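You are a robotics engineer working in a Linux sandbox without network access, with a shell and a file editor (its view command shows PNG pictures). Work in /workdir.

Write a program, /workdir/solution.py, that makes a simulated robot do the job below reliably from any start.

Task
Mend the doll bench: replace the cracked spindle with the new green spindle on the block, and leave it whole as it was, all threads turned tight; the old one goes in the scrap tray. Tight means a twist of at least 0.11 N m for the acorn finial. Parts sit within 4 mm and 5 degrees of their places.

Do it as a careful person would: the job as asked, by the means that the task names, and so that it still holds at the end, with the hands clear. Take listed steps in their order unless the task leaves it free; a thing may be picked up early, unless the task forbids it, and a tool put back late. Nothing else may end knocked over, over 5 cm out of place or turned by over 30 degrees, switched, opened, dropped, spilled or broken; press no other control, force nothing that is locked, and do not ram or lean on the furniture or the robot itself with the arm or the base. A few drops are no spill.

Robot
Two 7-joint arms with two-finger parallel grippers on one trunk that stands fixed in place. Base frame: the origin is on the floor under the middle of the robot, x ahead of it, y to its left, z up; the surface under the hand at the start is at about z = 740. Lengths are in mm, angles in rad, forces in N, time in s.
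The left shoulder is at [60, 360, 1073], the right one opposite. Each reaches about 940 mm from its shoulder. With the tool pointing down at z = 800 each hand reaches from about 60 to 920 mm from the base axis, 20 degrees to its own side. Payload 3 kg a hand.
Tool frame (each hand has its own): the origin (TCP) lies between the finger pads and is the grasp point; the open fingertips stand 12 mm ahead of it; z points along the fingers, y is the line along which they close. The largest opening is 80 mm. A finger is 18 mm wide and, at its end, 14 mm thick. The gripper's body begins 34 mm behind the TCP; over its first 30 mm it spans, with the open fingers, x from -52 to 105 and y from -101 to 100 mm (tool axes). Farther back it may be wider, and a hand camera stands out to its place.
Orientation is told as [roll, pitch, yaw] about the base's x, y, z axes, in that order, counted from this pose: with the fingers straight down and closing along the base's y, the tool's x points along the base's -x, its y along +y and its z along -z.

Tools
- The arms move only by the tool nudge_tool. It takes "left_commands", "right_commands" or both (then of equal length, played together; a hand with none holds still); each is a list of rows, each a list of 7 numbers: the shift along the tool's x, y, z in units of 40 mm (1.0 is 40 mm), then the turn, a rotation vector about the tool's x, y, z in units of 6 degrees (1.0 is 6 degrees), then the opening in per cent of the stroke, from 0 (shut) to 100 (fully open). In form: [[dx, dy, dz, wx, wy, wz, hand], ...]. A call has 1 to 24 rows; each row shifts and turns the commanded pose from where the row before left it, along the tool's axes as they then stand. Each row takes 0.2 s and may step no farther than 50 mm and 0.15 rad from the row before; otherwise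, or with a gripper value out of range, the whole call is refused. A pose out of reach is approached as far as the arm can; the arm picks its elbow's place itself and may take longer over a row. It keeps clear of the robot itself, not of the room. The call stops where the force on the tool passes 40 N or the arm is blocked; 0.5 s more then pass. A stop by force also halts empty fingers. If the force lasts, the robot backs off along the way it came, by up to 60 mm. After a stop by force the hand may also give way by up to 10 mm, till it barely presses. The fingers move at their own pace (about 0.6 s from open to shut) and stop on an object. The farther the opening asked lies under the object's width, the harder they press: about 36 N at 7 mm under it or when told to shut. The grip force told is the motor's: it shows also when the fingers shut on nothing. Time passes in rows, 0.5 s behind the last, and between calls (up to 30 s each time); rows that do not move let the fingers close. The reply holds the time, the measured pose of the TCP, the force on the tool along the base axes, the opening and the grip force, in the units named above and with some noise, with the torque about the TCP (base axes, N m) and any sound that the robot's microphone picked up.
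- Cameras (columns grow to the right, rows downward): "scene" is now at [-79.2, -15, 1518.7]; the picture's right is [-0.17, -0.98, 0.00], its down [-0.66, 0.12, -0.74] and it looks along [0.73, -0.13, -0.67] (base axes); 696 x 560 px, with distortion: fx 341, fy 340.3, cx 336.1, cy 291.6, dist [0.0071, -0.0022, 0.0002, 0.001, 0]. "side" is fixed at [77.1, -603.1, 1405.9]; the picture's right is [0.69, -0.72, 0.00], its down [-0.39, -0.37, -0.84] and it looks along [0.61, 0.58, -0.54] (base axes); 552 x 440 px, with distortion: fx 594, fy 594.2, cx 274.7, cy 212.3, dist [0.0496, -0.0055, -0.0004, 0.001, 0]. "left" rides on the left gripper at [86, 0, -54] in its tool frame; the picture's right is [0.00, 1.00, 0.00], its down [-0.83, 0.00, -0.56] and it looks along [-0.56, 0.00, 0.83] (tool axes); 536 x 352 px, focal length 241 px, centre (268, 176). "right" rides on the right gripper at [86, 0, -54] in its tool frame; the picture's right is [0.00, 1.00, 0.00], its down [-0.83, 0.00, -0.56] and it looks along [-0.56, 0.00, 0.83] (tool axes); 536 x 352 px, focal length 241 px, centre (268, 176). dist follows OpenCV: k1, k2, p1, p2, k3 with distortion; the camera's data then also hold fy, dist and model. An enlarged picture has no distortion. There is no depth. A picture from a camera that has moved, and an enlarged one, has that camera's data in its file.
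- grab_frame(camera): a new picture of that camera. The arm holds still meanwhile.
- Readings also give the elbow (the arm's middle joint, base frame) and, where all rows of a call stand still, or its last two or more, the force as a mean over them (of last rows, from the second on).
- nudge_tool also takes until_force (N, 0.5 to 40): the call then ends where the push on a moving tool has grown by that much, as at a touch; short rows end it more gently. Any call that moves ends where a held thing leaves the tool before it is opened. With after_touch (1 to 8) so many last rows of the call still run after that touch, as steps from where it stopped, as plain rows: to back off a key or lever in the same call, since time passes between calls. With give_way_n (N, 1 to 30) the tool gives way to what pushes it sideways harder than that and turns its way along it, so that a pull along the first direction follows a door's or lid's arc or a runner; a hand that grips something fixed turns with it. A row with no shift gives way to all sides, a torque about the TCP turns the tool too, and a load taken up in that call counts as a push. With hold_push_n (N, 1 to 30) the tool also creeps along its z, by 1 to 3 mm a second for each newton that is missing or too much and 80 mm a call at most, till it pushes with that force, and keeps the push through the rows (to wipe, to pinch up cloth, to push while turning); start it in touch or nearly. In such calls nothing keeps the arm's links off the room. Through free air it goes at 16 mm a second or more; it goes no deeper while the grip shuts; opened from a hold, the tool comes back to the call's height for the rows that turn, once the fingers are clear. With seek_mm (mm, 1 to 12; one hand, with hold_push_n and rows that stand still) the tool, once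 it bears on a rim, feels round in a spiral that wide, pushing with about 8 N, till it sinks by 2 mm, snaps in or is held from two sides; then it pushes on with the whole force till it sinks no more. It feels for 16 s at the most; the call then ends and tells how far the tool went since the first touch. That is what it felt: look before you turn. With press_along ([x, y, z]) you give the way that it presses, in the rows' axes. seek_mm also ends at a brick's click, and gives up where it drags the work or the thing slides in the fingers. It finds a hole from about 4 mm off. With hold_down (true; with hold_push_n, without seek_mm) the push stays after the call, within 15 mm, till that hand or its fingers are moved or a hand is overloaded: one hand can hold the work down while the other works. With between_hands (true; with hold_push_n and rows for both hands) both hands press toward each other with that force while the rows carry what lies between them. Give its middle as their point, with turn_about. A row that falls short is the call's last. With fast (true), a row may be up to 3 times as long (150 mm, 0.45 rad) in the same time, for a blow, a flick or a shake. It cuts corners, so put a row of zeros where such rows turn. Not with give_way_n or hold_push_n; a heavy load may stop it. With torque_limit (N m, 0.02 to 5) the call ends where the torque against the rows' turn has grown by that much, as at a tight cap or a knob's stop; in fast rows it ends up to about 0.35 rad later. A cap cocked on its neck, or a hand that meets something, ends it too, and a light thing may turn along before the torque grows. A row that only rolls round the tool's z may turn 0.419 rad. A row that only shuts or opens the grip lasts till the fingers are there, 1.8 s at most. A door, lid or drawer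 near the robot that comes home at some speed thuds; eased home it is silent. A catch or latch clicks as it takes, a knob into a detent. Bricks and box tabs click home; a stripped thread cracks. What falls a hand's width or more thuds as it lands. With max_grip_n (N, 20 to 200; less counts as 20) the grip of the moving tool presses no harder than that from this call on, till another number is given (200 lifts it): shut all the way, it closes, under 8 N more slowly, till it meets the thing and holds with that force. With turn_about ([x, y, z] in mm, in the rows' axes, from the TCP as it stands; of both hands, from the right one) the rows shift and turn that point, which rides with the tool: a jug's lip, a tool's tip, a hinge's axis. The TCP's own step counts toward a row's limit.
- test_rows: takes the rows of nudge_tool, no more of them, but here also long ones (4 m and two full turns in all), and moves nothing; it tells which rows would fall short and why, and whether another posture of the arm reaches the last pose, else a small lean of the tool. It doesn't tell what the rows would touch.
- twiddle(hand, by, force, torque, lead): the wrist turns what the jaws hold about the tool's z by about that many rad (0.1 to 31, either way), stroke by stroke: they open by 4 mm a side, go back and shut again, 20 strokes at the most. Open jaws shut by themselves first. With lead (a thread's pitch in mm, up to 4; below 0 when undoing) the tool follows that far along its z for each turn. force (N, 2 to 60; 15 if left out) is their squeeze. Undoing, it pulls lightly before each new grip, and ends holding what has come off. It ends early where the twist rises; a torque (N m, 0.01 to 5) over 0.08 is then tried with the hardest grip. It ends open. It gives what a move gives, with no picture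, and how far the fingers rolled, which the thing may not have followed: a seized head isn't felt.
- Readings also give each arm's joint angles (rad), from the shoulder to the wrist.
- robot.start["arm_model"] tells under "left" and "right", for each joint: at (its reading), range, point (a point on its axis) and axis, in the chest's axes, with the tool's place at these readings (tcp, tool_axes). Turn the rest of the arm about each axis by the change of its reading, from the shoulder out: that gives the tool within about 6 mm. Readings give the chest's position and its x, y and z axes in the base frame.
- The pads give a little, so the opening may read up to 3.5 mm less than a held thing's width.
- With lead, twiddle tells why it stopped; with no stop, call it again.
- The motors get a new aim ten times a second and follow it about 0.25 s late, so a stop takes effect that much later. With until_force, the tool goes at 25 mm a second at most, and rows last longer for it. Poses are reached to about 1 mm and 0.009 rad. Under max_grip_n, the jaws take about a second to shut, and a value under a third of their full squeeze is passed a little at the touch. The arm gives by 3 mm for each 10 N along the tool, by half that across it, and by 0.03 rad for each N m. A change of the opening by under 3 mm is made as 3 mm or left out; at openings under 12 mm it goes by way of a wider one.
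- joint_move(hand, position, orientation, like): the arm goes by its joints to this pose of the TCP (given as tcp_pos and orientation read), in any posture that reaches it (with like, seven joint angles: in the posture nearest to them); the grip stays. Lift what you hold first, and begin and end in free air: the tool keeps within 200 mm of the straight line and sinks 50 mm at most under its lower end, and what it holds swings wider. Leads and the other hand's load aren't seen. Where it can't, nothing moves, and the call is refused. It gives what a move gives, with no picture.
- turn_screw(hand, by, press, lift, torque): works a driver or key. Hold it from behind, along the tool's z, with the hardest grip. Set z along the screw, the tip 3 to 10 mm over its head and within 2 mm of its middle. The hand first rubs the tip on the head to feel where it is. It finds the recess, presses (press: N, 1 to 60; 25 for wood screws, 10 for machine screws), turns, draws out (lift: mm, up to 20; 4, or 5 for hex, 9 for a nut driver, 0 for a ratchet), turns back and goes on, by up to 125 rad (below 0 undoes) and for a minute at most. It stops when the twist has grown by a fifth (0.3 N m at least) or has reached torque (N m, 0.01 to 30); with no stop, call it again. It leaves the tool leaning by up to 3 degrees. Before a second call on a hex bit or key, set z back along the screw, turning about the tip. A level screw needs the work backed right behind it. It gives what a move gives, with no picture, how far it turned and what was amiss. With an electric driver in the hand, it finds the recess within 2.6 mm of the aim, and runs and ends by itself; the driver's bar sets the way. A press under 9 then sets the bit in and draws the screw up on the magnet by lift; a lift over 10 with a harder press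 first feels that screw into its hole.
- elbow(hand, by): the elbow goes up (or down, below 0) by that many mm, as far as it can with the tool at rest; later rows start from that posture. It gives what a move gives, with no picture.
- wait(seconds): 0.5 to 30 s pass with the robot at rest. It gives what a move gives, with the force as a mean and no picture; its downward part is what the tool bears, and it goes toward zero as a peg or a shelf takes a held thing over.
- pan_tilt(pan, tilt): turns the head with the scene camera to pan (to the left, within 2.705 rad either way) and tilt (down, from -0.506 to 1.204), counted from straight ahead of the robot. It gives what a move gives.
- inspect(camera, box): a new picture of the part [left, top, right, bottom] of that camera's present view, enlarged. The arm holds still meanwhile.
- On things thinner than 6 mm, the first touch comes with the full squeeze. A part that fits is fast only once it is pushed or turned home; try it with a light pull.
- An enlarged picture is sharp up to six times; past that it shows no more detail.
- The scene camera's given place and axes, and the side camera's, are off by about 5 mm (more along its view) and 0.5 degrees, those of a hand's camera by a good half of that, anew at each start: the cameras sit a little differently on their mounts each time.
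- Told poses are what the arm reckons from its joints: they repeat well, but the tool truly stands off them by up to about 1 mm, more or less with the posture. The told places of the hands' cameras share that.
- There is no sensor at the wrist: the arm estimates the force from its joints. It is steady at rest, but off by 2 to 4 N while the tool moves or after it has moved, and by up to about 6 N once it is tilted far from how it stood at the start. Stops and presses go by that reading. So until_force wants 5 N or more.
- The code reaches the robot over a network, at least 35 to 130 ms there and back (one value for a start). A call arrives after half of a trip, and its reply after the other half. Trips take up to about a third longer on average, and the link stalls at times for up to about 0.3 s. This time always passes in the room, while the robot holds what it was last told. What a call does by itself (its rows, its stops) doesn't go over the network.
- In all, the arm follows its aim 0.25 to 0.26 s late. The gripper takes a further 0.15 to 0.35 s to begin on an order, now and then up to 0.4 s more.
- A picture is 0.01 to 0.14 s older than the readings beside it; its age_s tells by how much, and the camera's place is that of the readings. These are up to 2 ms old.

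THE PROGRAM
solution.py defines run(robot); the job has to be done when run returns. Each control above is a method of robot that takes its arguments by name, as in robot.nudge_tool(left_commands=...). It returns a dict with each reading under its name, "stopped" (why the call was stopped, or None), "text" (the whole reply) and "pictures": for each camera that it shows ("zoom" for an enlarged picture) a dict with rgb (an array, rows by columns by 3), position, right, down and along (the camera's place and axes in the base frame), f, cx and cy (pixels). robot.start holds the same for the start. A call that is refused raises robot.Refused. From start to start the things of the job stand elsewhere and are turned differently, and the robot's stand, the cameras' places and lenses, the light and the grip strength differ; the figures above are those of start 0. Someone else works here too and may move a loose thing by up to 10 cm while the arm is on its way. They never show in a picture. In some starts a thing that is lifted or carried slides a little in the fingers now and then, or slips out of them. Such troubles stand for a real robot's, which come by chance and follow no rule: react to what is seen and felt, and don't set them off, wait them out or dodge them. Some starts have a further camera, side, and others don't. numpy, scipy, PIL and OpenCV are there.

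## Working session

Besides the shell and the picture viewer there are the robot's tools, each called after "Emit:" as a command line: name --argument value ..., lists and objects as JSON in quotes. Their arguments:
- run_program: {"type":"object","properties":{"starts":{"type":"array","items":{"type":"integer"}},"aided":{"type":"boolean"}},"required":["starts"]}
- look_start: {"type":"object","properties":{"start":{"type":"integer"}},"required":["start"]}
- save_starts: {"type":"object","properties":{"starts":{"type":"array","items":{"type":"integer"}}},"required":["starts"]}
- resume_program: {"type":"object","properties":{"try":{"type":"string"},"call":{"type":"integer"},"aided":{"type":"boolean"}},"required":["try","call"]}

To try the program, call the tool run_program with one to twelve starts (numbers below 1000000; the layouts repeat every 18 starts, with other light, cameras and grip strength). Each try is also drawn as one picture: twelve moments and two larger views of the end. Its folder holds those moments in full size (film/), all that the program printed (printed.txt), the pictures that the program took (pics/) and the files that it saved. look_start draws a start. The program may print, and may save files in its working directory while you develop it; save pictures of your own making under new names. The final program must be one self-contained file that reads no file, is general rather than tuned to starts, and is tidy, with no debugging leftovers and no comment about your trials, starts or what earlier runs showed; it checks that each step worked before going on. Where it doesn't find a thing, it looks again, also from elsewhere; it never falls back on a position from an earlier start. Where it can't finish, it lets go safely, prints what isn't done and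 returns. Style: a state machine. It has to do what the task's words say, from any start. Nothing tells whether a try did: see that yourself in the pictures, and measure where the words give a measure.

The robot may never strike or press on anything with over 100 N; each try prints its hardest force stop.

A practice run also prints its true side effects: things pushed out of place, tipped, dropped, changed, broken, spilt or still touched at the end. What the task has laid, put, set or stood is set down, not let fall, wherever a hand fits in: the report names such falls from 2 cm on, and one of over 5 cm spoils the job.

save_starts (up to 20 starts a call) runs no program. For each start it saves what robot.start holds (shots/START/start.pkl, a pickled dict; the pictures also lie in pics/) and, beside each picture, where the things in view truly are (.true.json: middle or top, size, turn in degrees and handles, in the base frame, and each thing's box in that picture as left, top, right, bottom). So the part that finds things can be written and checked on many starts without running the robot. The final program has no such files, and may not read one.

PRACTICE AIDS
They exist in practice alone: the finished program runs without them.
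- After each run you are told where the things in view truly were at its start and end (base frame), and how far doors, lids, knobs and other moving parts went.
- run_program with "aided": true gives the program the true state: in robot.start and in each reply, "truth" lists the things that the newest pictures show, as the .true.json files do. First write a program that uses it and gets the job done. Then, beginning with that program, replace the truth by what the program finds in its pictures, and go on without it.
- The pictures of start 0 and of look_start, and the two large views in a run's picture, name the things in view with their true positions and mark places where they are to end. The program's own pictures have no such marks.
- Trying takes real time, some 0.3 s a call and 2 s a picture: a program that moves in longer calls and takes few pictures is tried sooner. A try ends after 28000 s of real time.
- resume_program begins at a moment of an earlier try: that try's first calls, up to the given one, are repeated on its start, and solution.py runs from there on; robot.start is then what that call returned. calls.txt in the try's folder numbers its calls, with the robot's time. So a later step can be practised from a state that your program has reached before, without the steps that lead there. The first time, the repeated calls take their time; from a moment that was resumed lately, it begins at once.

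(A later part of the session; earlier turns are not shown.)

```bash
cd /workdir && cat dev/src/p8_job.py
```

```text
# ------------------------------------------------------------------------------- the job

class State(enum.Enum):
    SURVEY = "find the bench, the tray and the new spindle"
    STUDY = "find the cracked spindle"
    TURN_BENCH = "turn the bench to suit both hands"
    TAKE_APART = "take off the finials, the crest board and the rail"
    PULL = "pull out the cracked spindle"
    SCRAP = "lay the cracked spindle in the tray"
    BUILD = "fit the new spindle, the rail, the crest board and the finials"
    CHECK_FIT = "check the part last fitted"
    REFIT = "take back a part that doesn't sit right"
    TIGHTEN = "tighten the finials"
    INSPECT = "check that all parts sit right"
    TURN_BACK = "stand the bench as it stood"
    LEAVE = "take the hands away"
    RECOVER = "find out how things stand"
    RETRIEVE = "fetch a part that has gone astray"
    MAKE_ROOM = "shift the bench to where there is room"
    DONE = "done"


DETOURS = (State.RECOVER, State.RETRIEVE, State.MAKE_ROOM)
MOST_VISITS = 20                        # to any one state
MOST_SHIFTS = 4                         # of the bench, to make room
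HOLD_FORCE = 28
PUSH_FORCE = 30
CANTS = (3, -4, 5.5, -2.5, 4, -6, 7)    # degrees; pads that are canted bite on a spindle
BOARD_AIMS = (0.9, 1.8, 0.0, 2.5)
SEATED = 3.5
TIGHTENING_GRIPS = (29, 29, 32, 36)     # the fingers slip at about 0.008 N m for each newton
TRIAL_TWIST = 0.11 + 0.07               # N m: tight, and the most that the reading is off by
THREAD_LENGTH = THREAD_TURNS * THREAD_PITCH
ROUND_FINIAL = 33.6                     # the jaws' opening between strokes


def inward(finial):
    """Yaws of a hand over this finial, from the bench's own, whose camera faces the bench."""
    return np.array([-25, 0, 25]) * DEG + np.pi * (finial.seat[0, 3] > 0)


def unscrewed(finial):
    return finial.rest[2, 3] > ACORN_Z + 1


def misfit(part, seen, wanted):
    """How far, in mm, a part is seen from the pose it should have on the bench."""
    if seen is None:
        return np.inf
    return np.linalg.norm(apply(seen, part.skin) - apply(wanted, part.skin), axis=1).max()


class Job:
    def __init__(self, robot):
        readings = dict(robot.start)
        self.failures = (Setback, robot.Refused, ValueError)
        self.hands = [Hand(robot, name, readings) for name in ("left", "right")]
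        self.holder, self.worker = self.hands
        self.scene = Scene(self.hands, Camera("scene", readings["pictures"]["scene"]))
        self.bench = self.scene.bench
        self.plan = None
        self.views = []
        self.first_pose = None      # of the bench
        self.held_at = None         # the spot of the seat that the holder presses on
        self.fitted = None          # the part last put on the bench
        self.lost = None            # a part that may have fallen, and has to be looked for
        self.stray = None           # a part that may have to be fetched and stood up
        self.tight = []             # the finials that have stood the trial twist
        self.state = State.SURVEY
        self.interrupted = None     # the state to go on with after a recovery

    def run(self):
        visits = Counter()
        while self.state is not State.DONE:
            visits[self.state] += 1
            if visits[self.state] > MOST_VISITS or visits[State.MAKE_ROOM] > MOST_SHIFTS:
                return self.give_up()
            try:
                self.state = getattr(self, self.state.name.lower())()
            except self.failures as setback:
                print(f"Trying to {self.state.value}: {setback}.")
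                if self.state not in DETOURS:
                    self.interrupted = self.state
                if isinstance(setback, Astray):
                    self.lost = setback.part
                cramped = isinstance(setback, Cramped) and self.state is not State.MAKE_ROOM
                self.state = State.MAKE_ROOM if cramped else State.RECOVER
        print("The bench is mended.")

    def back_off(self, hand):
        """Frees a hand from what it was at; a part that it has lost is looked for round there."""
        hand.aim = hand.pose
        if hand.has_lost_load():
            self.lost, hand.load = hand.load, None
            self.lost.pose = footing(hand.pose)
        if hand is self.holder and self.held_at:
            return self.let_go()
        if not hand.load:
            hand.open(min(max(hand.width + 8, 24), 80))
        if hand.aim[2, 3] < 1100:
            hand.reach(raised(hand.aim, 50), 10)

    def give_up(self):
        steps = [lambda: self.back_off(self.worker), lambda: self.back_off(self.holder)]
        steps += [lambda hand=hand: self.park(hand) for hand in self.hands if hand.load]
        steps += [lambda: self.rest(self.worker), lambda: self.rest(self.holder)]
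        for step in steps:
            try:
                step()
            except self.failures as setback:
                print(f"Letting go: {setback}.")
        states = list(State)
        last = self.interrupted if self.state in DETOURS else self.state
        left = states[states.index(last):states.index(State.LEAVE)]
        print("Not done:", "; ".join(state.value for state in left) or State.LEAVE.value)

    # ---- looking

    def overview(self, round_number):
        """Views from the hands and the head, from other places in each round."""
        x, y, z = ((520, 250, 1200), (640, 190, 1150), (430, 350, 1230))[round_number % 3]
        for hand in sorted(self.hands, key=lambda each: each.side * each.aim[1, 3]):
            self.scene.travel(hand, tool_pose((x, hand.side * y, z), 0), None if hand.load else 80)
        return [self.scene.look(hand) for hand in self.hands] + [self.scene.look()]

    def find_crack(self):
        scene = self.scene
        for side in (-90, 90, -60, -120, 60, 120):
            goal = self.plan.lookout(side * DEG, 110, 265)
            if goal is not None:
                scene.travel(self.worker, goal)
                view = scene.look_at_back(self.worker)
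                if not scene.track(self.bench, [view]):
                    raise Setback("the bench isn't where it was")
                marks = scene.crack_marks(view)
                if marks.max() > 0.1 + 2 * np.sort(marks)[-2]:
                    return scene.spindles[int(marks.argmax())]
        raise Setback("no spindle shows a crack")

    def stand_by(self):
        """Brings the holder to where it sees the bench's back."""
        self.let_go()
        goal = self.plan.watch_pose()
        if gap(self.holder.aim, goal)[0] > 25:
            self.bring_holder(goal, 80)

    def bring_holder(self, goal, opening):
        if self.plan.on_holders_side(self.worker.aim):
            self.rest(self.worker)
        self.scene.travel(self.holder, goal, opening)

    def watch(self):
        """The holder's view of the bench's back, with its camera set right by the bench."""
        self.stand_by()
        view = self.scene.look_at_back(self.holder)
        result = fit(self.bench.whole(), self.bench.pose, [view], np.zeros(6),
                     self.scene.background(self.bench), 12, [self.holder.camera])
        if result.support < FOUND:
            raise Setback("the bench isn't where it was")
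        return view

    def has_fallen_home(self, part, views):
        """Tells whether a lost part has dropped into its place on the block or on the bench."""
        scene, before = self.scene, part.pose
        if part is scene.new:
            part.put_on(scene.stand, IN_STAND)
            if scene.track(part, views, 8):
                return True
            part.put_on(None)
            part.pose = before
            if scene.cracked.base is self.bench:
                return False
        rest = scene.on_bench(part, self.watch())
        if rest is None:
            return False
        part.put_on(self.bench, rest)
        if self.interrupted is State.BUILD:
            self.fitted, self.interrupted = part, State.CHECK_FIT
        return True

    def find_again(self, thing, views):
        scene = self.scene
        if not isinstance(thing, Part):
            return any(scene.locate(thing, views, radius) for radius in (150, np.inf))
        around = list(itertools.product((-170, 170), (-170, 170), (0, 100)))
        close = [scene.look(hand, footing(thing.pose)[:3, 3] + around) for hand in self.hands]
        return (self.has_fallen_home(thing, views) or scene.search_fallen(thing, close, 200)
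                or thing.round and scene.search_seat(thing, close)
                or scene.search_fallen(thing, views, np.inf))

    # ---- holding the bench

    def hold(self, spot):
        """Has the holder press the seat down at this spot."""
        hand = self.holder
        in_place = self.held_at and gap(hand.pose, hold_poses(self.bench.pose, spot)[3])[0] < 7
        if in_place and hand.read("wrist_force")[2] > HOLD_FORCE - 12:
            return
        if self.held_at:
            self.lift_holder()
        else:
            self.bring_holder(hold_poses(self.bench.pose, spot)[0], 24)
            self.scene.refind(self.bench, self.worker)
            hand.move(hold_poses(self.bench.pose, spot)[1], 30)
        over, on = hold_poses(self.bench.pose, spot)[2:]
        self.held_at = spot
        hand.move(over, 15)
        hand.reach(on, 4)
        hand.push(HOLD_FORCE, hold_down=True)
        if hand.read("wrist_force")[2] < HOLD_FORCE - 12 or abs(hand.pose[2, 3] - on[2, 3]) > 5:
            self.let_go()
            raise Setback("the holder doesn't bear on the seat")

    def lift_holder(self):
        self.holder.aim = self.holder.pose
        self.holder.move(raised(self.holder.aim, 16), 8)

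    def let_go(self):
        if self.held_at:
            high, back = hold_poses(self.bench.pose, self.held_at)[:2]
            self.held_at = None
            self.lift_holder()
            self.holder.move(back, 20)
            self.holder.move(high, 30)

    def rest(self, hand):
        if hand is self.holder:
            self.let_go()
        walls = self.scene.map.walls if self.scene.map else (-560, 560)
        y = np.clip(hand.side * 430, walls[0] + 210, walls[1] - 210)
        goal = tool_pose((400, y, 1180), 0)
        if gap(hand.aim, goal)[0] > 25:
            self.scene.travel(hand, goal)

    # ---- moving the bench

    def carry_bench(self, goal):
        """Moves the bench by its top part: lifted a little if that is screwed on, or else slid."""
        scene, top = self.scene, self.scene.top_part()
        lift = 6 * all(each.base is self.bench and not unscrewed(each) for each in scene.finials)
        opening = 24 if top.round else 40
        for _ in range(3):
            shift, angle = gap(self.bench.pose, goal)
            if shift < (10 if lift else 20) and angle < 4 * DEG:
                return
            hand, grasp = self.plan.bench_carrier(goal, opening)
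            self.rest(self.other(hand))
            self.approach(hand, top, [grasp], opening)
            path = [where @ top.rest @ grasp for where in self.plan.bench_way(goal)[0]]
            self.close_on(hand, top, path[0])
            hand.reach(raised(path[0], lift), 3)
            hand.follow([raised(where, lift) for where in path])
            hand.reach(at_height(hand.aim, path[0][2, 3]), 3)
            self.bench.settle(footing(hand.pose @ np.linalg.inv(top.rest @ grasp)))
            hand.open(opening)
            hand.move(raised(hand.aim, 75), 25)
            scene.refind(self.bench, hand)
        raise Setback("the bench won't stand where it should")

    # ---- handling parts

    def other(self, hand):
        return self.worker if hand is self.holder else self.holder

    def room_at(self, part, hand, grasps, opening=None):
        """The most room that the hand has at one of these grasps, with the other hand away."""
        options = dict(opening=opening or part.opening(grasps[0]), skip=[part], alone=True)
        return self.scene.access(hand, part.pose @ grasps, **options).max()

    def handy(self, part):
        """Tells whether the work can go on with the part where it is."""
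        return (part.base is self.bench or part is self.scene.cracked
                or stands(part.pose) and part.pose[2, 3] < TABLE_Z + STAND_Z - 1
                and self.room_at(part, self.worker, part.grasps()) > 2)

    def best_grasp(self, hand, part, grasps, opening=None):
        """The easiest of the grasps that the hand has room at and a way to, or None."""
        scene, opening = self.scene, opening or part.opening(grasps[0])
        costs = [awkwardness(grasp) for grasp in grasps]
        roomy = scene.by_room(hand, part.pose @ grasps, costs, opening=opening, skip=[part])
        for index in roomy[:12]:
            if scene.way(hand, raised(part.pose @ grasps[index], HOVER), opening):
                return grasps[index]
        return None

    def approach(self, hand, part, grasps, opening):
        """Brings the open hand over a part and sees it there; returns the best of the grasps."""
        scene = self.scene
        for _ in range(4):
            grasp = self.best_grasp(hand, part, grasps, opening)
            if grasp is None:
                raise Cramped(f"the {hand.name} hand can't get at the {part.name}")
            scene.travel(hand, raised(part.pose @ grasp, HOVER), opening)
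            on_bench = part.pose[2, 3] > TABLE_Z + SPINDLE_Z - 1
            leeway = np.clip(self.room_at(part, hand, [grasp], opening), 2, 8)
            if scene.refind(self.bench if on_bench else part, hand) < leeway:
                return grasp
        raise Setback(f"the {part.name} keeps moving")

    def lower_onto(self, hand, goal):
        above = raised(goal, 30)
        hand.go(hand.arm.between(hand.aim, above, 20, 0.1) + hand.arm.between(above, goal, 8, 0.1))

    def close_on(self, hand, part, goal):
        self.lower_onto(hand, goal)
        if hand.opening > 60:
            hand.play([(goal, width) for width in np.arange(76, part.width + 5, -4.0)])
        hand.shut()
        extra = 3.5 if stands(part.pose) else 9 if part.round else 25
        if not -3.5 < hand.width - part.width < extra:
            raise Setback(f"the jaws closed to {hand.width} mm on the {part.name}")

    def take(self, hand, part, grasps):
        """Grips a part where it is."""
        grasp = self.approach(hand, part, grasps, part.opening(grasps[0]))
        goal = part.pose @ grasp
        self.close_on(hand, part, goal)
        yaw = yaw_of(part.pose) if part.round else heading(part.pose[:3, 0])
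        backward = np.cos(yaw_of(goal) - yaw) < 0 and not (part.round and stands(part.pose))
        square = tool_pose(goal[:3, 3], yaw + np.pi * backward, tilt_of(goal))
        off = (np.linalg.inv(goal) @ hand.pose)[:3, 3] * (1, 0, 1)
        hand.load, hand.grip = part, np.linalg.inv(square @ pose(off)) @ part.pose
        part.put_on(None)

    def pick_up(self, part, ways=()):
        """Lifts a loose part in one of these ways, each a hand and its grasps, or else anyhow."""
< truncated lines 329-470 >
...      seen = scene.check_grip(hand, self.watch()) or scene.check_grip(hand, scene.look(hand))
            if seen and enter(seat, near - 4, attempt):
                break
            hand.move(at_height(hand.aim, self.over_seat(seat, near)[2, 3]), 6)
        else:
            self.park(hand)
            raise Setback(f"the {part.name} doesn't go into its place")
        self.fitted = part
        self.release(hand, self.bench.pose @ seat, self.bench)

    def plug_in(self, seat, height, attempt):
        """Presses the spindle into its hole; tells whether it went in."""
        hand = self.worker
        hand.move(self.over_seat(seat, height), 4)
        hand.sink(self.over_seat(seat, 8), 5)
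        if attempt:
            hand.push(8, seek_mm=3)
        self.press_home(PUSH_FORCE)
        hand.grip = HANGING
        return self.height_over(seat) < 8

    def press_home(self, force):
        """Pushes ever harder on the spindle, with the palm, till it sinks no more at this force."""
        hand = self.worker
        line = hand.aim
        for share in (0.5, 0.75, 1, 1, 1, 1):
            before = hand.pose[2, 3]
            hand.push(share * force, line)
            if share == 1 and before - hand.pose[2, 3] < 1:
                break

    def set_on(self, seat, height, attempt):
        """Sets a finial on its stud; tells whether the stud has entered it."""
        hand = self.worker
        hand.move(self.over_seat(seat, height, 0.3), 4)
        hand.sink(self.over_seat(seat, -1.5, 0.3), 5)
        if attempt and self.height_over(seat) > 1.5:
            hand.push(8, seek_mm=3)
        return self.height_over(seat) <= 1.5

    def slide_on(self, seat, height, attempt):
        """Lowers a board on the posts, unless one end catches and tips it in the fingers.

        It is aimed a little to the rear, where the bench gives way most easily.
        """
        hand, grip, back = self.worker, self.worker.grip, BOARD_AIMS[attempt]
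        started = TENON_TOP - 5.5 - seat[2, 3]
        hand.move(self.over_seat(seat, height, back), 4)
        hand.reach(self.over_seat(seat, started, back), 2)
        self.scene.check_grip(hand, self.watch())
        if gap(grip, hand.grip)[1] > 1.3 * DEG or self.height_over(seat) > started + 3:
            return False
        hand.grip = grip
        hand.sink(self.over_seat(seat, -1.5, back / 2), 5)
        if 1.5 < self.height_over(seat) < 11:
            hand.push(12)
        return True

    # ---- the finials' threads

    def over_finial(self, finial):
        """Brings the open hand over a finial; returns the pose for a low grip across the arch."""
        finial.put_on(self.bench, pose(finial.rest[:3, 3]))
        grasps = [tool_pose(UP * 17, yaw) for yaw in inward(finial)]
        self.approach(self.worker, finial, grasps, ROUND_FINIAL)
        grips = self.bench.pose @ finial.seat @ [tool_pose(UP * 17, yaw) for yaw in (0, np.pi)]
        grip = grips[np.argmax(self.worker.arm.solve(grips)[1])]
        self.worker.move(at_height(grip, self.worker.aim[2, 3]), 40)
        return grip

    def loosen(self, finial, grip):
        """A short stroke with a hard grip, low on a finial that is down on the crest board."""
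        hand = self.worker
        forth = [grip @ turn("z", a * DEG) for a in np.linspace(35, -35, 7)]
        self.close_on(hand, finial, forth[0])
        stop = hand.follow(forth[1:])
        hand.open(ROUND_FINIAL)
        if stop:
            raise Setback(f"the stroke was stopped: {stop}")

    def wring(self, finial, grip):
        """Turns a finial home till the fingers slip, and then tries whether it is tight."""
        hand = self.worker
        forth = [grip @ turn("z", a * DEG) for a in np.linspace(-33, 33, 11)]
        self.lower_onto(hand, forth[0])
        for force in TIGHTENING_GRIPS:
            for options in ({}, {"torque_limit": TRIAL_TWIST}):
                hand.move(forth[0])
                hand.shut(force)
                stop = hand.follow(forth[1:], **options)
                gripped = abs(hand.width - finial.width) < 3.5
                hand.open(ROUND_FINIAL)
                if not gripped or stop and "torque" not in stop:
                    raise Setback(f"the fingers lost the finial: {stop}")
            if stop:
                hand.move(raised(hand.aim, HOVER), 20)
                return
        raise Setback("the finial doesn't come tight")

    def spin(self, finial, way, turns):
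        """Long strokes with a light grip, high enough for the fingers to pass over the arch."""
        hand = self.worker
        place = (self.bench.pose @ finial.seat)[:3, 3] + 25 * UP
        hand.move(tool_pose(place, yaw_of(hand.aim)), 10, 30.4)
        ends = (hand.read("joint angles")[6] - hand.arm.limits[6] + (-0.25, 0.25)) * hand.arm.sign
        hand.go(hand.roll(hand.aim, way * min(way * ends)))
        start, stroke = hand.aim, np.ptp(ends)
        forth = hand.roll(start, way * stroke)
        for _ in range(int(np.ceil(turns * 2 * np.pi / stroke))):
            stop = hand.play([(where, 0.0) for where in [start, *forth, forth[-1]]], max_grip_n=20)
            if stop or abs(hand.width - finial.width) > 3.5:
                raise Setback(f"the fingers lost the finial: {stop or hand.width}")
            stop = hand.play([(where, 30.4) for where in [*forth[::-1], start]])
            if stop:
                raise Setback(f"the stroke was stopped: {stop}")
        hand.move(raised(start, 55), 25)

    # ---- the states

    def survey(self):
        scene = self.scene
        for round_number in range(3):
            self.views = self.overview(round_number)
            if scene.search(self.bench, self.views):
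                scene.track(self.bench, self.views, 5, [view.camera for view in self.views])
                if scene.search(scene.tray, self.views) & scene.search(scene.stand, self.views):
                    scene.map = TableMap(self.views, scene.solids())
                    toward = scene.new.pose[1, 3] - scene.tray.pose[1, 3]
                    self.worker, self.holder = sorted(self.hands, key=lambda h: -h.side * toward)
                    self.plan = Planner(scene, self.worker, self.holder)
                    return State.STUDY
        raise Setback("the bench, the tray or the new spindle isn't to be seen")

    def study(self):
        hand, scene = self.worker, self.scene
        self.rest(self.holder)
        goals = [self.plan.lookout(side * DEG, 45, 310) for side in (0, 90, 180, 270)]
        goals = [goal for goal in goals if goal is not None]
        for goal in sorted(goals, key=hand.arm.unwound_yaw, reverse=True):
            scene.travel(hand, goal, 60)
            self.views.append(scene.look(hand))
        cameras = [scene.head_camera] + [each.camera for each in self.hands]
        if not (scene.track(self.bench, self.views, 12, cameras)
                and all(scene.track(thing, self.views, 8) for thing in (scene.tray, scene.new))):
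            return State.SURVEY
        scene.map = TableMap(self.views, scene.solids())
        scene.cracked = self.find_crack()
        scene.cracked.name = "cracked spindle"
        scene.new.seat = scene.cracked.seat
        self.first_pose = self.bench.pose
        return State.TURN_BENCH

    def turn_bench(self):
        self.carry_bench(self.plan.work_pose())
        return State.TAKE_APART

    def take_apart(self):
        hand, scene = self.worker, self.scene
        part = hand.load or next((part for part in (*scene.finials, scene.crest, scene.rail)
                                  if part.base is self.bench), None)
        if part is None:
            return State.PULL
        if not hand.load:
            self.hold(self.plan.thread_spot)
            if part in scene.finials:
                grip = self.over_finial(part)
                if not unscrewed(part):
                    self.loosen(part, grip)
                    part.put_on(self.bench, raised(part.seat, THREAD_LENGTH))
                    self.spin(part, 1, THREAD_TURNS + 0.4)
                else:
                    self.spin(part, 1, 1.5)
            self.take_off(part)
        self.park(hand)
        return State.TAKE_APART

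    def pull(self):
        hand, part = self.worker, self.scene.cracked
        for cant in CANTS:
            if part.base is not self.bench:
                break
            self.hold(self.plan.pull_spot)
            grasp = self.approach(hand, part, part.grasps(), 24)
            self.draw_out(part, part.pose @ grasp, cant * DEG)
        if part.base is self.bench:
            raise Setback("the spindle is stuck")
        if hand.load:
            plumb = tool_pose(hand.aim[:3, 3], yaw_of(hand.aim))
            hand.move(at_height(plumb, TABLE_Z + STUD_TOP + part.grip_z + 20), 20)
            self.scene.refind(self.bench, hand)
        return State.SCRAP

    def scrap(self):
        scene, part = self.scene, self.scene.cracked
        if part.base is self.bench:
            return State.PULL
        hand = next((hand for hand in self.hands if hand.load), None)
        if hand is None:
            rest = np.linalg.inv(scene.tray.pose) @ part.pose
            if (abs(apply(rest, part.skin))[:, :2] < TRAY_SIZE).all():
                part.put_on(scene.tray, rest)
                return State.BUILD
            hand = max(self.hands, key=lambda each: self.plan.scrap_grasps(each)[1])
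            grasps = part.grasps() if stands(part.pose) else self.plan.scrap_grasps(hand)[0]
            hand = self.pick_up(part, [(hand, grasps), (self.other(hand), grasps)])
        other = self.other(hand)
        self.rest(other)
        laying, room = self.plan.tray_laying(hand, hand.grip)
        if room < 11 and room < self.plan.scrap_grasps(other)[1] - 7:
            self.lay(hand, self.plan.handover_laying(hand, other))
            return State.SCRAP
        if room < 0:
            raise Cramped("the tray is out of reach")
        scene.travel(hand, raised(laying.arc[0], 90))
        if scene.refind(scene.tray, hand) < 8:
            self.lay(hand, laying)
            scene.refind(scene.tray, hand)
        return State.SCRAP

    def build(self):
        hand, scene = self.worker, self.scene
        part = next((part for part in (scene.new, scene.rail, scene.crest, *scene.finials[::-1])
                     if part.base is not self.bench), None)
        if part is None:
            return State.TIGHTEN
        if not hand.load:
            if not self.handy(part):
                self.stray, self.interrupted = part, State.BUILD
                return State.RETRIEVE
            if part is scene.new or self.plan.on_holders_side(part.pose):
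                self.rest(self.holder)
            self.take(hand, part, part.grasps())
            hand.move(raised(hand.aim, 25), 5)
        self.stand_by()
        self.fit_part(part, self.loose_seat(part))
        return State.CHECK_FIT

    def check_fit(self):
        scene, part = self.scene, self.fitted
        scene.refind(self.bench, self.worker)
        rest = scene.on_bench(part, self.watch())
        if misfit(part, rest, self.loose_seat(part)) < SEATED:
            part.put_on(self.bench, self.loose_seat(part))
            return State.BUILD
        part.put_on(None if rest is None else self.bench, rest)
        self.state = State.REFIT
        raise Setback(f"the {part.name} isn't in its place")

    def refit(self):
        hand, part = self.worker, self.fitted
        if part is self.scene.new and part.base is self.bench:
            self.take(hand, part, part.grasps())
            self.press_home(PUSH_FORCE + 6)
            self.release(hand, self.bench.pose @ part.seat, self.bench)
            return State.CHECK_FIT
        if part.base is self.bench:
            self.hold(self.plan.thread_spot)
            self.take_off(part)
        if hand.load:
            self.park(hand)
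        return State.BUILD

    def tighten(self):
        for finial in self.scene.finials:
            if finial not in self.tight:
                self.hold(self.plan.thread_spot)
                if unscrewed(finial):
                    self.over_finial(finial)
                    self.spin(finial, -1, THREAD_TURNS + 1.4)
                    finial.put_on(self.bench, finial.seat)
                self.wring(finial, self.over_finial(finial))
                self.tight.append(finial)
        return State.INSPECT

    def inspect(self):
        scene = self.scene
        scene.refind(self.bench, self.worker)
        view = self.watch()
        for part in (scene.new, scene.rail, scene.crest):
            if misfit(part, scene.on_bench(part, view), part.seat) > SEATED + 1.5:
                raise Setback(f"the {part.name} is out of its place")
        for finial in scene.finials:
            if misfit(finial, scene.on_bench(finial, view), finial.seat) > 1.3:
                finial.put_on(self.bench, raised(finial.seat, THREAD_LENGTH))
                self.tight.remove(finial)
                return State.TIGHTEN
        return State.TURN_BACK

    def turn_back(self):
        self.carry_bench(self.plan.home_pose(self.first_pose))
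        return State.LEAVE

    def leave(self):
        self.rest(self.holder)
        self.rest(self.worker)
        return State.DONE

    def recover(self):
        scene = self.scene
        self.back_off(self.worker)
        self.back_off(self.holder)
        if scene.cracked is None:
            return State.SURVEY
        missing = [thing for thing in scene.standing([self.lost])
                   if thing.base in (None, scene.stand)]
        for round_number in range(3):
            views = self.overview(round_number)
            missing = [thing for thing in missing if not scene.track(thing, views, 8)]
            missing = [thing for thing in missing if not self.find_again(thing, views)]
            if self.lost and self.find_again(self.lost, views):
                self.stray, self.lost = self.lost, None
            if not missing and not self.lost:
                scene.map = TableMap(views, scene.solids())
                return State.RETRIEVE if self.stray else self.interrupted
        raise Setback(f"the {(self.lost or missing[0]).name} isn't to be seen")

    def retrieve(self):
        part = self.stray
        hand = next((hand for hand in self.hands if hand.load), None)
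        if hand is None:
            if self.handy(part):
                self.stray = None
                return self.interrupted
            flat = not (part.round or stands(part.pose))
            hand = self.pick_up_flat(part) if flat else self.pick_up(part)
        self.park(self.pass_over(hand) if sideways(hand.grip) else hand)
        return State.RETRIEVE

    def make_room(self):
        self.let_go()
        for hand in self.hands:
            if hand.load:
                self.park(hand)
        self.carry_bench(self.plan.work_pose())
        return State.RECOVER


def run(robot):
    Job(robot).run()
```

```bash
cd /workdir && sed -n 325,475p dev/src/p8_job.py
```

```text
        part.put_on(None)

    def pick_up(self, part, ways=()):
        """Lifts a loose part in one of these ways, each a hand and its grasps, or else anyhow."""
        choices = [part.awkward_grasps(part.pose)]
        if not (part.round and stands(part.pose)):
            choices.append(part.askew_grasps(part.pose))
        hands = self.worker, self.holder
        ways = [*ways, *((hand, grasps) for grasps in choices for hand in hands)]
        for hand, grasps in sorted(ways, key=lambda way: -min(self.room_at(part, *way), 5)):
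            self.rest(self.other(hand))
            if self.best_grasp(hand, part, grasps) is not None:
                self.take(hand, part, grasps)
                hand.move(raised(hand.aim, 30), 6)
                return hand
        raise Cramped(f"neither hand can get at the {part.name}")

    def pick_up_flat(self, board):
        """Lifts a board that lies on its side; returns the hand that holds it."""
        hand = max(self.hands, key=lambda each: self.room_at(board, each, [flat_grasp(each)]))
        self.rest(self.other(hand))
        self.take(hand, board, [flat_grasp(hand)])
        hand.move(raised(hand.aim, 30), 6)
        return hand

    def pass_over(self, giver):
        """Has the other hand take a board that is held on its side by its top; returns that hand."""
        scene, taker, board = self.scene, self.other(giver), giver.load
        scene.travel(giver, tool_pose(MEETING, 0))
        scene.check_grip(giver, scene.look(giver))
        giver.move(tool_pose(MEETING, 0, 0, -giver.side * 45 * DEG), 15)
        where, back = giver.aim @ giver.grip, pose(-80 * UP)
        grasp = turn("z", np.pi * (where[0, 0] < 0)) @ tool_pose((46, 0, board.grip_z), 0)
        scene.travel(taker, where @ grasp @ back, 50)
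        taker.move(where @ grasp, 10)
        taker.shut()
        if abs(taker.width - board.width) > 3.5:
            raise Setback(f"the {taker.name} hand missed the {board.name}")
        giver.load, taker.load, taker.grip = None, board, np.linalg.inv(grasp)
        giver.open(60)
        giver.move(giver.aim @ back, 10)
        self.rest(giver)
        taker.move(tool_pose(MEETING, 0), 15)
        return taker

    def take_off(self, part):
        """Lifts a loose part off the bench; a board that is wedged askew, by its low end."""
        hand, rest = self.worker, part.rest
        grasps = part.grasps()
        if part.round:
            grasps = [tool_pose(UP * part.grip_z, yaw) for yaw in inward(part)]
        elif abs(rest[2, 0]) > 2 * DEG:
            upright = pose(axes=rest[:3, :3].T)
            grasps = [pose((-92 * np.sign(rest[2, 0]), 0, 0)) @ upright @ grasp for grasp in grasps]
        self.take(hand, part, grasps)
        start = hand.aim
        stop = hand.reach(raised(start, 5), 2)
        if stop or part.round and hand.resting_force() < -9:
            hand.reach(start, 2)
            hand.load = None
            part.put_on(self.bench, rest)
            raise Setback(f"the {part.name} doesn't come off")
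        hand.move(raised(start, part.clear), 5)

    def draw_out(self, part, goal, cant):
        """One pull on a spindle, from the height at which the palm meets its tip."""
        hand = self.worker
        self.lower_onto(hand, raised(goal, 11))
        hand.sink(goal, 5)
        start = at_height(goal, hand.pose[2, 3] + 0.5)
        hand.move(start)
        hand.shut()
        cant *= np.sign(start[:3, 1] @ self.bench.pose[:3, 1])
        canted = start @ pose(PAD_MIDDLE) @ turn("x", cant) @ pose(-PAD_MIDDLE)
        stop = hand.follow([canted] + [raised(canted, h) for h in np.arange(0, 22.6, 1.25)])
        force = hand.resting_force()
        if not stop and force > -7 and abs(hand.width - part.width) < 2:
            hand.load, hand.grip = part, HANGING
            part.put_on(None)
        else:
            hand.open(24)
            hand.move(raised(goal, HOVER))

    def release(self, hand, where, base=None):
        """Opens the hand on the held part, which is then at that pose, and rises."""
        part = hand.load
        hand.open(max(hand.width, part.width) + 14)
        hand.load, part.pose = None, where
        if base:
            part.put_on(base, np.linalg.inv(base.pose) @ where)
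        hand.move(raised(hand.aim, HOVER), 15)

    def park(self, hand):
        scene, part = self.scene, hand.load
        where = self.plan.parking_pose(hand)
        scene.travel(hand, raised(where @ part.set_down(hand.grip)[1], 30))
        scene.check_grip(hand, scene.look(hand))
        rest, tool = part.set_down(hand.grip)
        hand.reach(raised(where @ tool, 8), 10)
        hand.reach(raised(where @ tool, -0.7), 3)
        self.release(hand, where @ rest)
        scene.refind(part, hand)

    def lay(self, hand, laying):
        """Lays the spindle down; one that hangs is stood on its foot and tipped over."""
        part, first = hand.load, laying.arc[0]
        self.scene.travel(hand, raised(first, 45))
        hand.move(raised(first, 6), 12)
        stop = hand.follow([raised(first, 2), *laying.arc], max_grip_n=20)
        if stop and gap(hand.pose, laying.arc[-1])[0] > 20:
            raise Setback(f"laying the spindle down was stopped: {stop}")
        self.release(hand, laying.spindle)
        self.scene.refind(part, hand)

    # ---- putting parts on the bench

    def loose_seat(self, part):
        return raised(part.seat, THREAD_LENGTH * (part in self.scene.finials))

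    def over_seat(self, seat, height, back=0.0):
        """The worker's pose with its load this far over a seat, and toward the bench's rear."""
        return self.bench.pose @ pose((0, back, height)) @ seat @ np.linalg.inv(self.worker.grip)

    def height_over(self, seat):
        return self.worker.pose[2, 3] - self.over_seat(seat, 0)[2, 3]

    def fit_part(self, part, seat):
        """Brings the held part down into this seat on the bench and lets go of it there."""
        hand, scene = self.worker, self.scene
        yaws = np.arange(0, 360, 10 if part.round else 360) * DEG
        seats = [seat @ turn("z", yaw) for yaw in (inward(part) if part in scene.finials else yaws)]
        roomy = scene.by_room(hand, [self.over_seat(seat, 0) for seat in seats],
                              opening=part.width + 14, touch=self.bench.members())
        if not len(roomy):
            raise Cramped(f"there is no room to fit the {part.name}")
        seat = seats[roomy[0]]
        enter = self.plug_in if part is scene.new else self.set_on if part.round else self.slide_on
        above = STUD_TOP + 28 - seat[2, 3]
        near = part.clear - (seat - part.seat)[2, 3]
        scene.travel(hand, self.over_seat(seat, above, 40))
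        scene.refind(self.bench, hand)
        hand.move(self.over_seat(seat, above))
        for attempt in range(4):
            hand.move(self.over_seat(seat, near))
            scene.refind(self.bench, hand)
            seen = scene.check_grip(hand, self.watch()) or scene.check_grip(hand, scene.look(hand))
            if seen and enter(seat, near - 4, attempt):
                break
            hand.move(at_height(hand.aim, self.over_seat(seat, near)[2, 3]), 6)
        else:
            self.park(hand)
```

```bash
cd /workdir && cat dev/src/p7_plans.py
```

```text
# --------------------------------------------------------------------------------- plans

HOLD_TILT = -64 * DEG
MEETING = (520, 0, 1050)        # where the hands pass a part from one to the other
HANGING = np.linalg.inv(tool_pose(UP * SPINDLE_GRIP_Z, 0))     # the grip on a pulled spindle
LYING_GRASPS = [np.linalg.inv(LYING) @ tool_pose((-28, 0, 13 + 0.1 * tilt), yaw, tilt * DEG)
                for yaw in (0, np.pi) for tilt in (0, 14, 26)]
Laying = namedtuple("Laying", "spindle arc")    # its pose when laid, and the tool's way there


def moved(points, poses):
    """The points as each of the poses places them."""
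    return np.asarray(points, float) @ poses[:, :3, :3].transpose(0, 2, 1) + poses[:, None, :3, 3]


def short_of(values, wanted):
    return np.maximum(wanted - values, 0)


def hold_poses(bench, spot):
    """The holder's way onto this spot of the seat: back and high, back, over it, on it."""
    x, y = spot
    return [bench @ tool_pose((x, y, SEAT_Z + z), np.pi / 2, HOLD_TILT)
            for y, z in ((-140, 130), (-100, 30), (y, 30), (y, 15.5))]


def flat_grasp(hand):
    """This hand's grasp on the crest board as it lies, with the arch toward the other hand."""
    grasp = turn("z", np.pi * (hand.side < 0)) @ tool_pose((-20, 0, 14), 0)
    return np.linalg.inv(CREST_LYING) @ grasp


def layings(middle, grip):
    """The ways to lay a spindle down from this grip, with its middle over that pose.

    One that hangs is stood on its foot and tipped over; it then turns about the fingertips.
    """
    spindle = middle @ LYING
    if abs(grip[2, 2]) < 0.9:
        return [Laying(spindle, [spindle @ np.linalg.inv(grip)])]
    length = grip[2, 3] - 10.5
    leans = np.linspace(27, 77, 11) * DEG
    tips = [(SPINDLE_LENGTH / 2 - length * sin, 0, length * cos + 4 * sin)
            for sin, cos in zip(np.sin(leans), np.cos(leans))]
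    return [Laying(spindle, [middle @ tool_pose(tip, yaw, tilt) @ pose(-10 * UP)
                             for tip, tilt in zip(tips, np.linspace(*tilts, 11) * DEG)])
            for yaw, *tilts in ((np.pi, 27, 27), (np.pi, 27, 14), (np.pi, 27, 0), (0, -27, 0))]


class Planner:
    """Chooses where the bench, the parts and the hands go."""

    def __init__(self, scene, worker, holder):
        self.scene, self.worker, self.holder = scene, worker, holder
        self.thread_spot = (-20 * holder.side, -46)     # leaves room round both finials

    @property
    def pull_spot(self):
        x = self.scene.cracked.seat[0, 3]
        return x - 17 * np.sign(x), -27

    def on_holders_side(self, poses):
        return (np.linalg.inv(self.scene.bench.pose) @ poses)[..., 1, 3] < -60

    def lookout(self, side, distance, height):
        """A clear pose of the worker whose camera sees the bench from that side, or None."""
        bench = self.scene.bench.pose
        yaw = heading(bench[:3, 0]) + side + np.pi
        place = bench[:3, 3] - distance * level(yaw) + UP * height
        homeward = level(heading(self.worker.arm.shoulder - place))
        goals = [tool_pose(place + homeward * back, yaw) for back in range(0, 121, 20)]
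        room = self.scene.clearance(self.worker, goals, 60, slack=0.25)
        return next((goal for goal, free in zip(goals, room) if free > 20), None)

    def watch_pose(self):
        """A pose of the holder whose camera faces the bench's back."""
        bench = self.scene.bench.pose
        goals = [bench @ turn("z", a * DEG) @ tool_pose((0, -215, 250), np.pi / 2, -42 * DEG)
                 for a in (0, 10, -10, 20, -20)]
        room = self.scene.clearance(self.holder, goals, 80, slack=0.25, alone=True)
        return goals[int(np.argmax(np.minimum(room, 25)))]

    def bench_way(self, goal):
        """Poses of the bench on the clearest of a few ways to the goal, and the room it leaves."""
        scene, bench = self.scene, self.scene.bench
        start, end = (np.array([*apply(where, BENCH_MIDDLE), heading(where[:3, 0])])
                      for where in (bench.pose, goal))
        end[3] = start[3] + wrapped(end[3] - start[3])
        points = skin(bench.whole())
        best, most = None, -np.inf
        for shifted, turned in ((0.5, 0.5), (1, 0), (0, 1), (0.5, 0), (1, 0.5)):
            via = start + (end - start) * (shifted, shifted, 0, turned)
            way = [bench.pose]
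            for a, b in ((start, via), (via, end)):
                count = int(max(np.linalg.norm(b[:3] - a[:3]) / 14, abs(b[3] - a[3]) / 0.08)) + 1
                way += [pose(row[:3]) @ turn("z", row[3]) @ pose(-BENCH_MIDDLE)
                        for row in np.linspace(a, b, count + 1)[1:]]
            swept = moved(points, np.array(way))
            room = np.minimum(scene.distance(swept, bench.members()).min(1),
                              scene.map.inland(swept[:, points[:, 2] < 5]).min(1))
            room = room.min() + max(0, 15 - room[0])
            if room > most + 3:
                best, most = way, room
            if room > 25:
                break
        return best, most

    def bench_carrier(self, goal, opening):
        """A hand, and its grasp on the top part, that can bring the bench to the goal."""
        top = self.scene.top_part()
        way = raised(np.array(self.bench_way(goal)[0]) @ top.rest, HOVER)

        def ease(choice):
            hand, grasp = choice
            room = self.scene.access(hand, [top.pose @ grasp], opening=opening, skip=[top],
                                     alone=True)
            return min(room[0] + 15, 100 * hand.arm.solve(way @ grasp)[1].min(), 25)

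        return max(itertools.product((self.worker, self.holder), top.grasps()), key=ease)

    def work_pose(self):
        """The nearest pose of the bench at which both hands work with ease."""
        scene, bench = self.scene, self.scene.bench
        now, members = bench.pose, bench.members()
        goals, costs = [], []
        for facing in (60, 70, 80, 90, 100):
            yaw = -self.holder.side * facing * DEG - np.pi / 2
            turned = pose(apply(now, BENCH_MIDDLE)) @ turn("z", yaw) @ pose(-BENCH_MIDDLE)
            for shift in itertools.product(range(-260, 261, 20), range(-260, 261, 20), [0]):
                goals.append(pose(shift) @ turned)
                costs.append(np.linalg.norm(shift) + 40 * abs(wrapped(yaw - heading(now[:3, 0]))))
        goals, costs = np.array(goals), np.array(costs)

        def demand(values, least, wanted):
            nonlocal goals, costs
            costs = (costs + 200 * short_of(values, wanted) / (wanted - least))[values > least]
            goals = goals[values > least]
            if not len(goals):
                raise Setback("there is no place to work on the bench")

        posts = [(x, 0, 250) for x in POST_XS]
        reach = self.worker.arm.stretch(moved(posts, goals))
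        demand(np.minimum(770 - reach.max(1), reach.min(1) - 380), 0, 35)
        demand(scene.map.inland(moved(bench.skin[bench.skin[:, 2] < 5], goals)).min(1), 25, 50)
        demand(scene.distance(moved(bench.skin, goals), members).min(1), 12, 45)
        demand(scene.map.distance(moved(posts, goals)).min(1), 110, 140)
        if scene.new.base is not bench:
            back = [(x, 0, 100) for x in (0, *POST_XS)]
            demand(scene.new.distance(moved(back, goals)).min(1), 70, 150)
        for part in scene.loose_parts():
            demand(part.distance(moved(bench.skin * (1, 1, 0), goals)).min(1), 40, 80)
        for step in (hold_poses(np.eye(4), self.pull_spot)[3],
                     *hold_poses(np.eye(4), self.thread_spot)[1::2]):
            demand(self.holder.arm.solve(goals @ step)[1], 0.3, 0.55)
            demand(scene.clearance(self.holder, goals @ step, 24, skip=members, alone=True), 5, 15)
        order = np.argsort(costs)[:60]
        goals, costs = goals[order], costs[order]
        demand(np.array([self.bench_way(goal)[1] for goal in goals]), 8, 22)
        best, least = None, np.inf
        for i in np.argsort(costs)[:12]:
            if costs[i] < least:
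                bench.settle(goals[i])
                room = self.scrap_room()
                bench.settle(now)
                if costs[i] + 15 * max(0, 15 - room) < least:
                    best, least = goals[i], costs[i] + 15 * max(0, 15 - room)
        return best

    def home_pose(self, first):
        """The nearest pose to its first one that the bench can be brought to."""
        shifts = sorted(itertools.product(range(-100, 101, 20), range(-100, 101, 20), [0]),
                        key=np.linalg.norm)
        goals = (pose(shift) @ first for shift in shifts)
        return next((goal for goal in goals if self.bench_way(goal)[1] > 4), self.scene.bench.pose)

    def bare_poses(self, near, radius):
        """Level poses, turned all ways, on bare table within this distance of a point."""
        spots = self.scene.map.spots
        spots = spots[(np.rint(spots / 10) % 2 == 0).all(1)]
        spots = spots[np.linalg.norm(spots - near[:2], axis=1) < radius]
        turns = np.array([turn("z", a * DEG) for a in range(0, 360, 30)])
        places = np.array([pose((*spot, TABLE_Z)) for spot in spots]).reshape(-1, 1, 4, 4)
        return (places @ turns).reshape(-1, 4, 4)

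    def parking_pose(self, hand):
        """Where to put down the held part, with room left for the boards that come off next."""
        scene = self.scene
        things = scene.things
        try:
            for board in (scene.rail, scene.crest):
                if board.base is scene.cracked.base is scene.bench:
                    grasp = max(board.grasps(), key=lambda g: hand.arm.solve(board.pose @ [g])[1])
                    kept_free = Thing(board.name, board.shape)
                    kept_free.pose = self.free_spot(hand, board, np.linalg.inv(grasp))
                    scene.things = scene.things + [kept_free]
            return self.free_spot(hand, hand.load, hand.grip)
        except Setback:
            scene.things = things
            return self.free_spot(hand, hand.load, hand.grip)
        finally:
            scene.things = things

    def free_spot(self, hand, part, grip):
        """A level pose on bare table for a part in this grip: near by and out of the way."""
        scene, worker = self.scene, self.worker
        rest, tool = part.set_down(grip)
        next_grasp = min(part.awkward_grasps(rest),
                         key=lambda grasp: awkwardness(grasp) - 100 * grasp[:3, 1] @ tool[:3, 1])
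        poses, body = self.bare_poses(worker.arm.shoulder, 770), apply(rest, part.skin)
        feet = moved(body[body[:, 2] < 5], poses)
        inland, apart = scene.map.inland(feet).min(1), scene.distance(feet, [part]).min(1)
        free = (inland > 25) & (apart > 14)
        poses, feet, inland, apart = poses[free], feet[free], inland[free], apart[free]
        goals, again = poses @ tool, poses @ rest @ next_grasp
        turning = abs(wrapped(np.arctan2(-goals[:, 0, 1], goals[:, 1, 1]) - yaw_of(hand.aim)))
        reach = worker.arm.stretch(poses[:, :3, 3])
        costs = (np.linalg.norm((goals - hand.aim)[:, :2, 3], axis=1) + 25 * turning
                 + 3 * short_of(inland, 90) + 0.4 * short_of(apart, 48) ** 2
                 + 3 * short_of(scene.map.distance(feet + 150 * UP).max(1), 200)
                 + 2 * short_of(scene.bench.distance(poses[:, :3, 3] + 60 * UP), 200)
                 + 2 * short_of(700, reach) + 600 * self.on_holders_side(poses))
        options = dict(opening=part.opening(next_grasp), skip=[part], slack=0.25, laden=False)
        order, best, least = np.argsort(costs), None, np.inf
        for first in range(0, len(order), 400):
            batch = order[first:first + 400]
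            if costs[batch[0]] > least:
                break
            room = np.minimum(scene.clearance(hand, goals[batch], **options),
                              scene.clearance(worker, again[batch], alone=True, **options))
            twist = sum(abs(each.arm.solve(there[batch])[0][:, 4])
                        for each, there in ((hand, goals), (worker, again)))
            totals = costs[batch] + 20 * short_of(room, 22) + 150 * twist
            totals[room <= 5] = np.inf
            if totals.min() < least:
                best, least = poses[batch[totals.argmin()]], totals.min()
        if best is None:
            raise Setback(f"there is no place to put down the {part.name}")
        return best

    def laying_room(self, hand, layings, alone=False, touch=()):
        options = dict(touch=touch, skip=[self.scene.cracked], slack=0.2, alone=alone, laden=False)
        ends = [[laying.arc[end] for laying in layings] for end in (0, -1)]
        return np.minimum(*(self.scene.clearance(hand, goals, 24, **options) for goals in ends))

    def tray_laying(self, hand, grip, alone=False):
        """The best way to lay a spindle in the tray from this grip, and the room it leaves."""
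        tray = self.scene.tray
        outline = [(54, 0, 0), (-54, 0, 0), *itertools.product((-42, -18), (-28, 28), [0])]
        options, margins = [], []
        for x, y, yaw in itertools.product((-14, 0, 14), (-14, 0, 14), range(0, 360, 20)):
            middle = pose((x, y, TRAY_FLOOR)) @ turn("z", yaw * DEG)
            margin = (TRAY_SIZE - 3 - abs(apply(middle, outline)[:, :2])).min()
            if margin > 8:
                options += layings(tray.pose @ middle, grip)
                margins += [margin] * (len(options) - len(margins))
        room = np.minimum(self.laying_room(hand, options, alone, [tray]), 18)
        best = int(np.argmax(room + 0.4 * np.minimum(margins, 20)))
        return options[best], room[best]

    def scrap_grasps(self, hand):
        """This hand's grasps on a lying spindle that leave most room at the tray, and that room."""
        rooms = [self.tray_laying(hand, np.linalg.inv(grasp), True)[1] for grasp in LYING_GRASPS]
        most = max(rooms)
        return [grasp for grasp, room in zip(LYING_GRASPS, rooms) if room > most - 5], most

    def scrap_room(self):
        """The room that is left at the tray, less some if it takes the holder to get there."""
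        room = self.tray_laying(self.worker, HANGING, alone=True)[1]
        return room if room > 11 else max(room, self.scrap_grasps(self.holder)[1] - 7)

    def handover_laying(self, giver, taker):
        """A way to lay the spindle on the table where the other hand can pick it up."""
        scene = self.scene
        middles = self.bare_poses(taker.arm.shoulder, 760)
        middles = middles[giver.arm.stretch(middles[:, :3, 3]) < 760]
        around = moved(list(itertools.product((-55, 0, 55), (-25, 25), [5])), middles)
        space = np.minimum(scene.map.inland(around) - 25, scene.distance(around)).min(1)
        order = np.argsort(-space)[:300]
        options = [laying for middle in middles[order] for laying in layings(middle, giver.grip)]
        space = np.repeat(space[order], len(options) // len(order))
        picks = [scene.clearance(taker, [laying.spindle @ grasp for laying in options], 30,
                                 slack=0.25, alone=True) for grasp in self.scrap_grasps(taker)[0]]
        room = np.minimum(self.laying_room(giver, options), np.max(picks, axis=0))
        if room.max() < 3:
            raise Setback("there is no place to hand the spindle over")
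        return options[int(np.argmax(np.minimum(room, 14) + 0.1 * np.minimum(space, 70)))]
```

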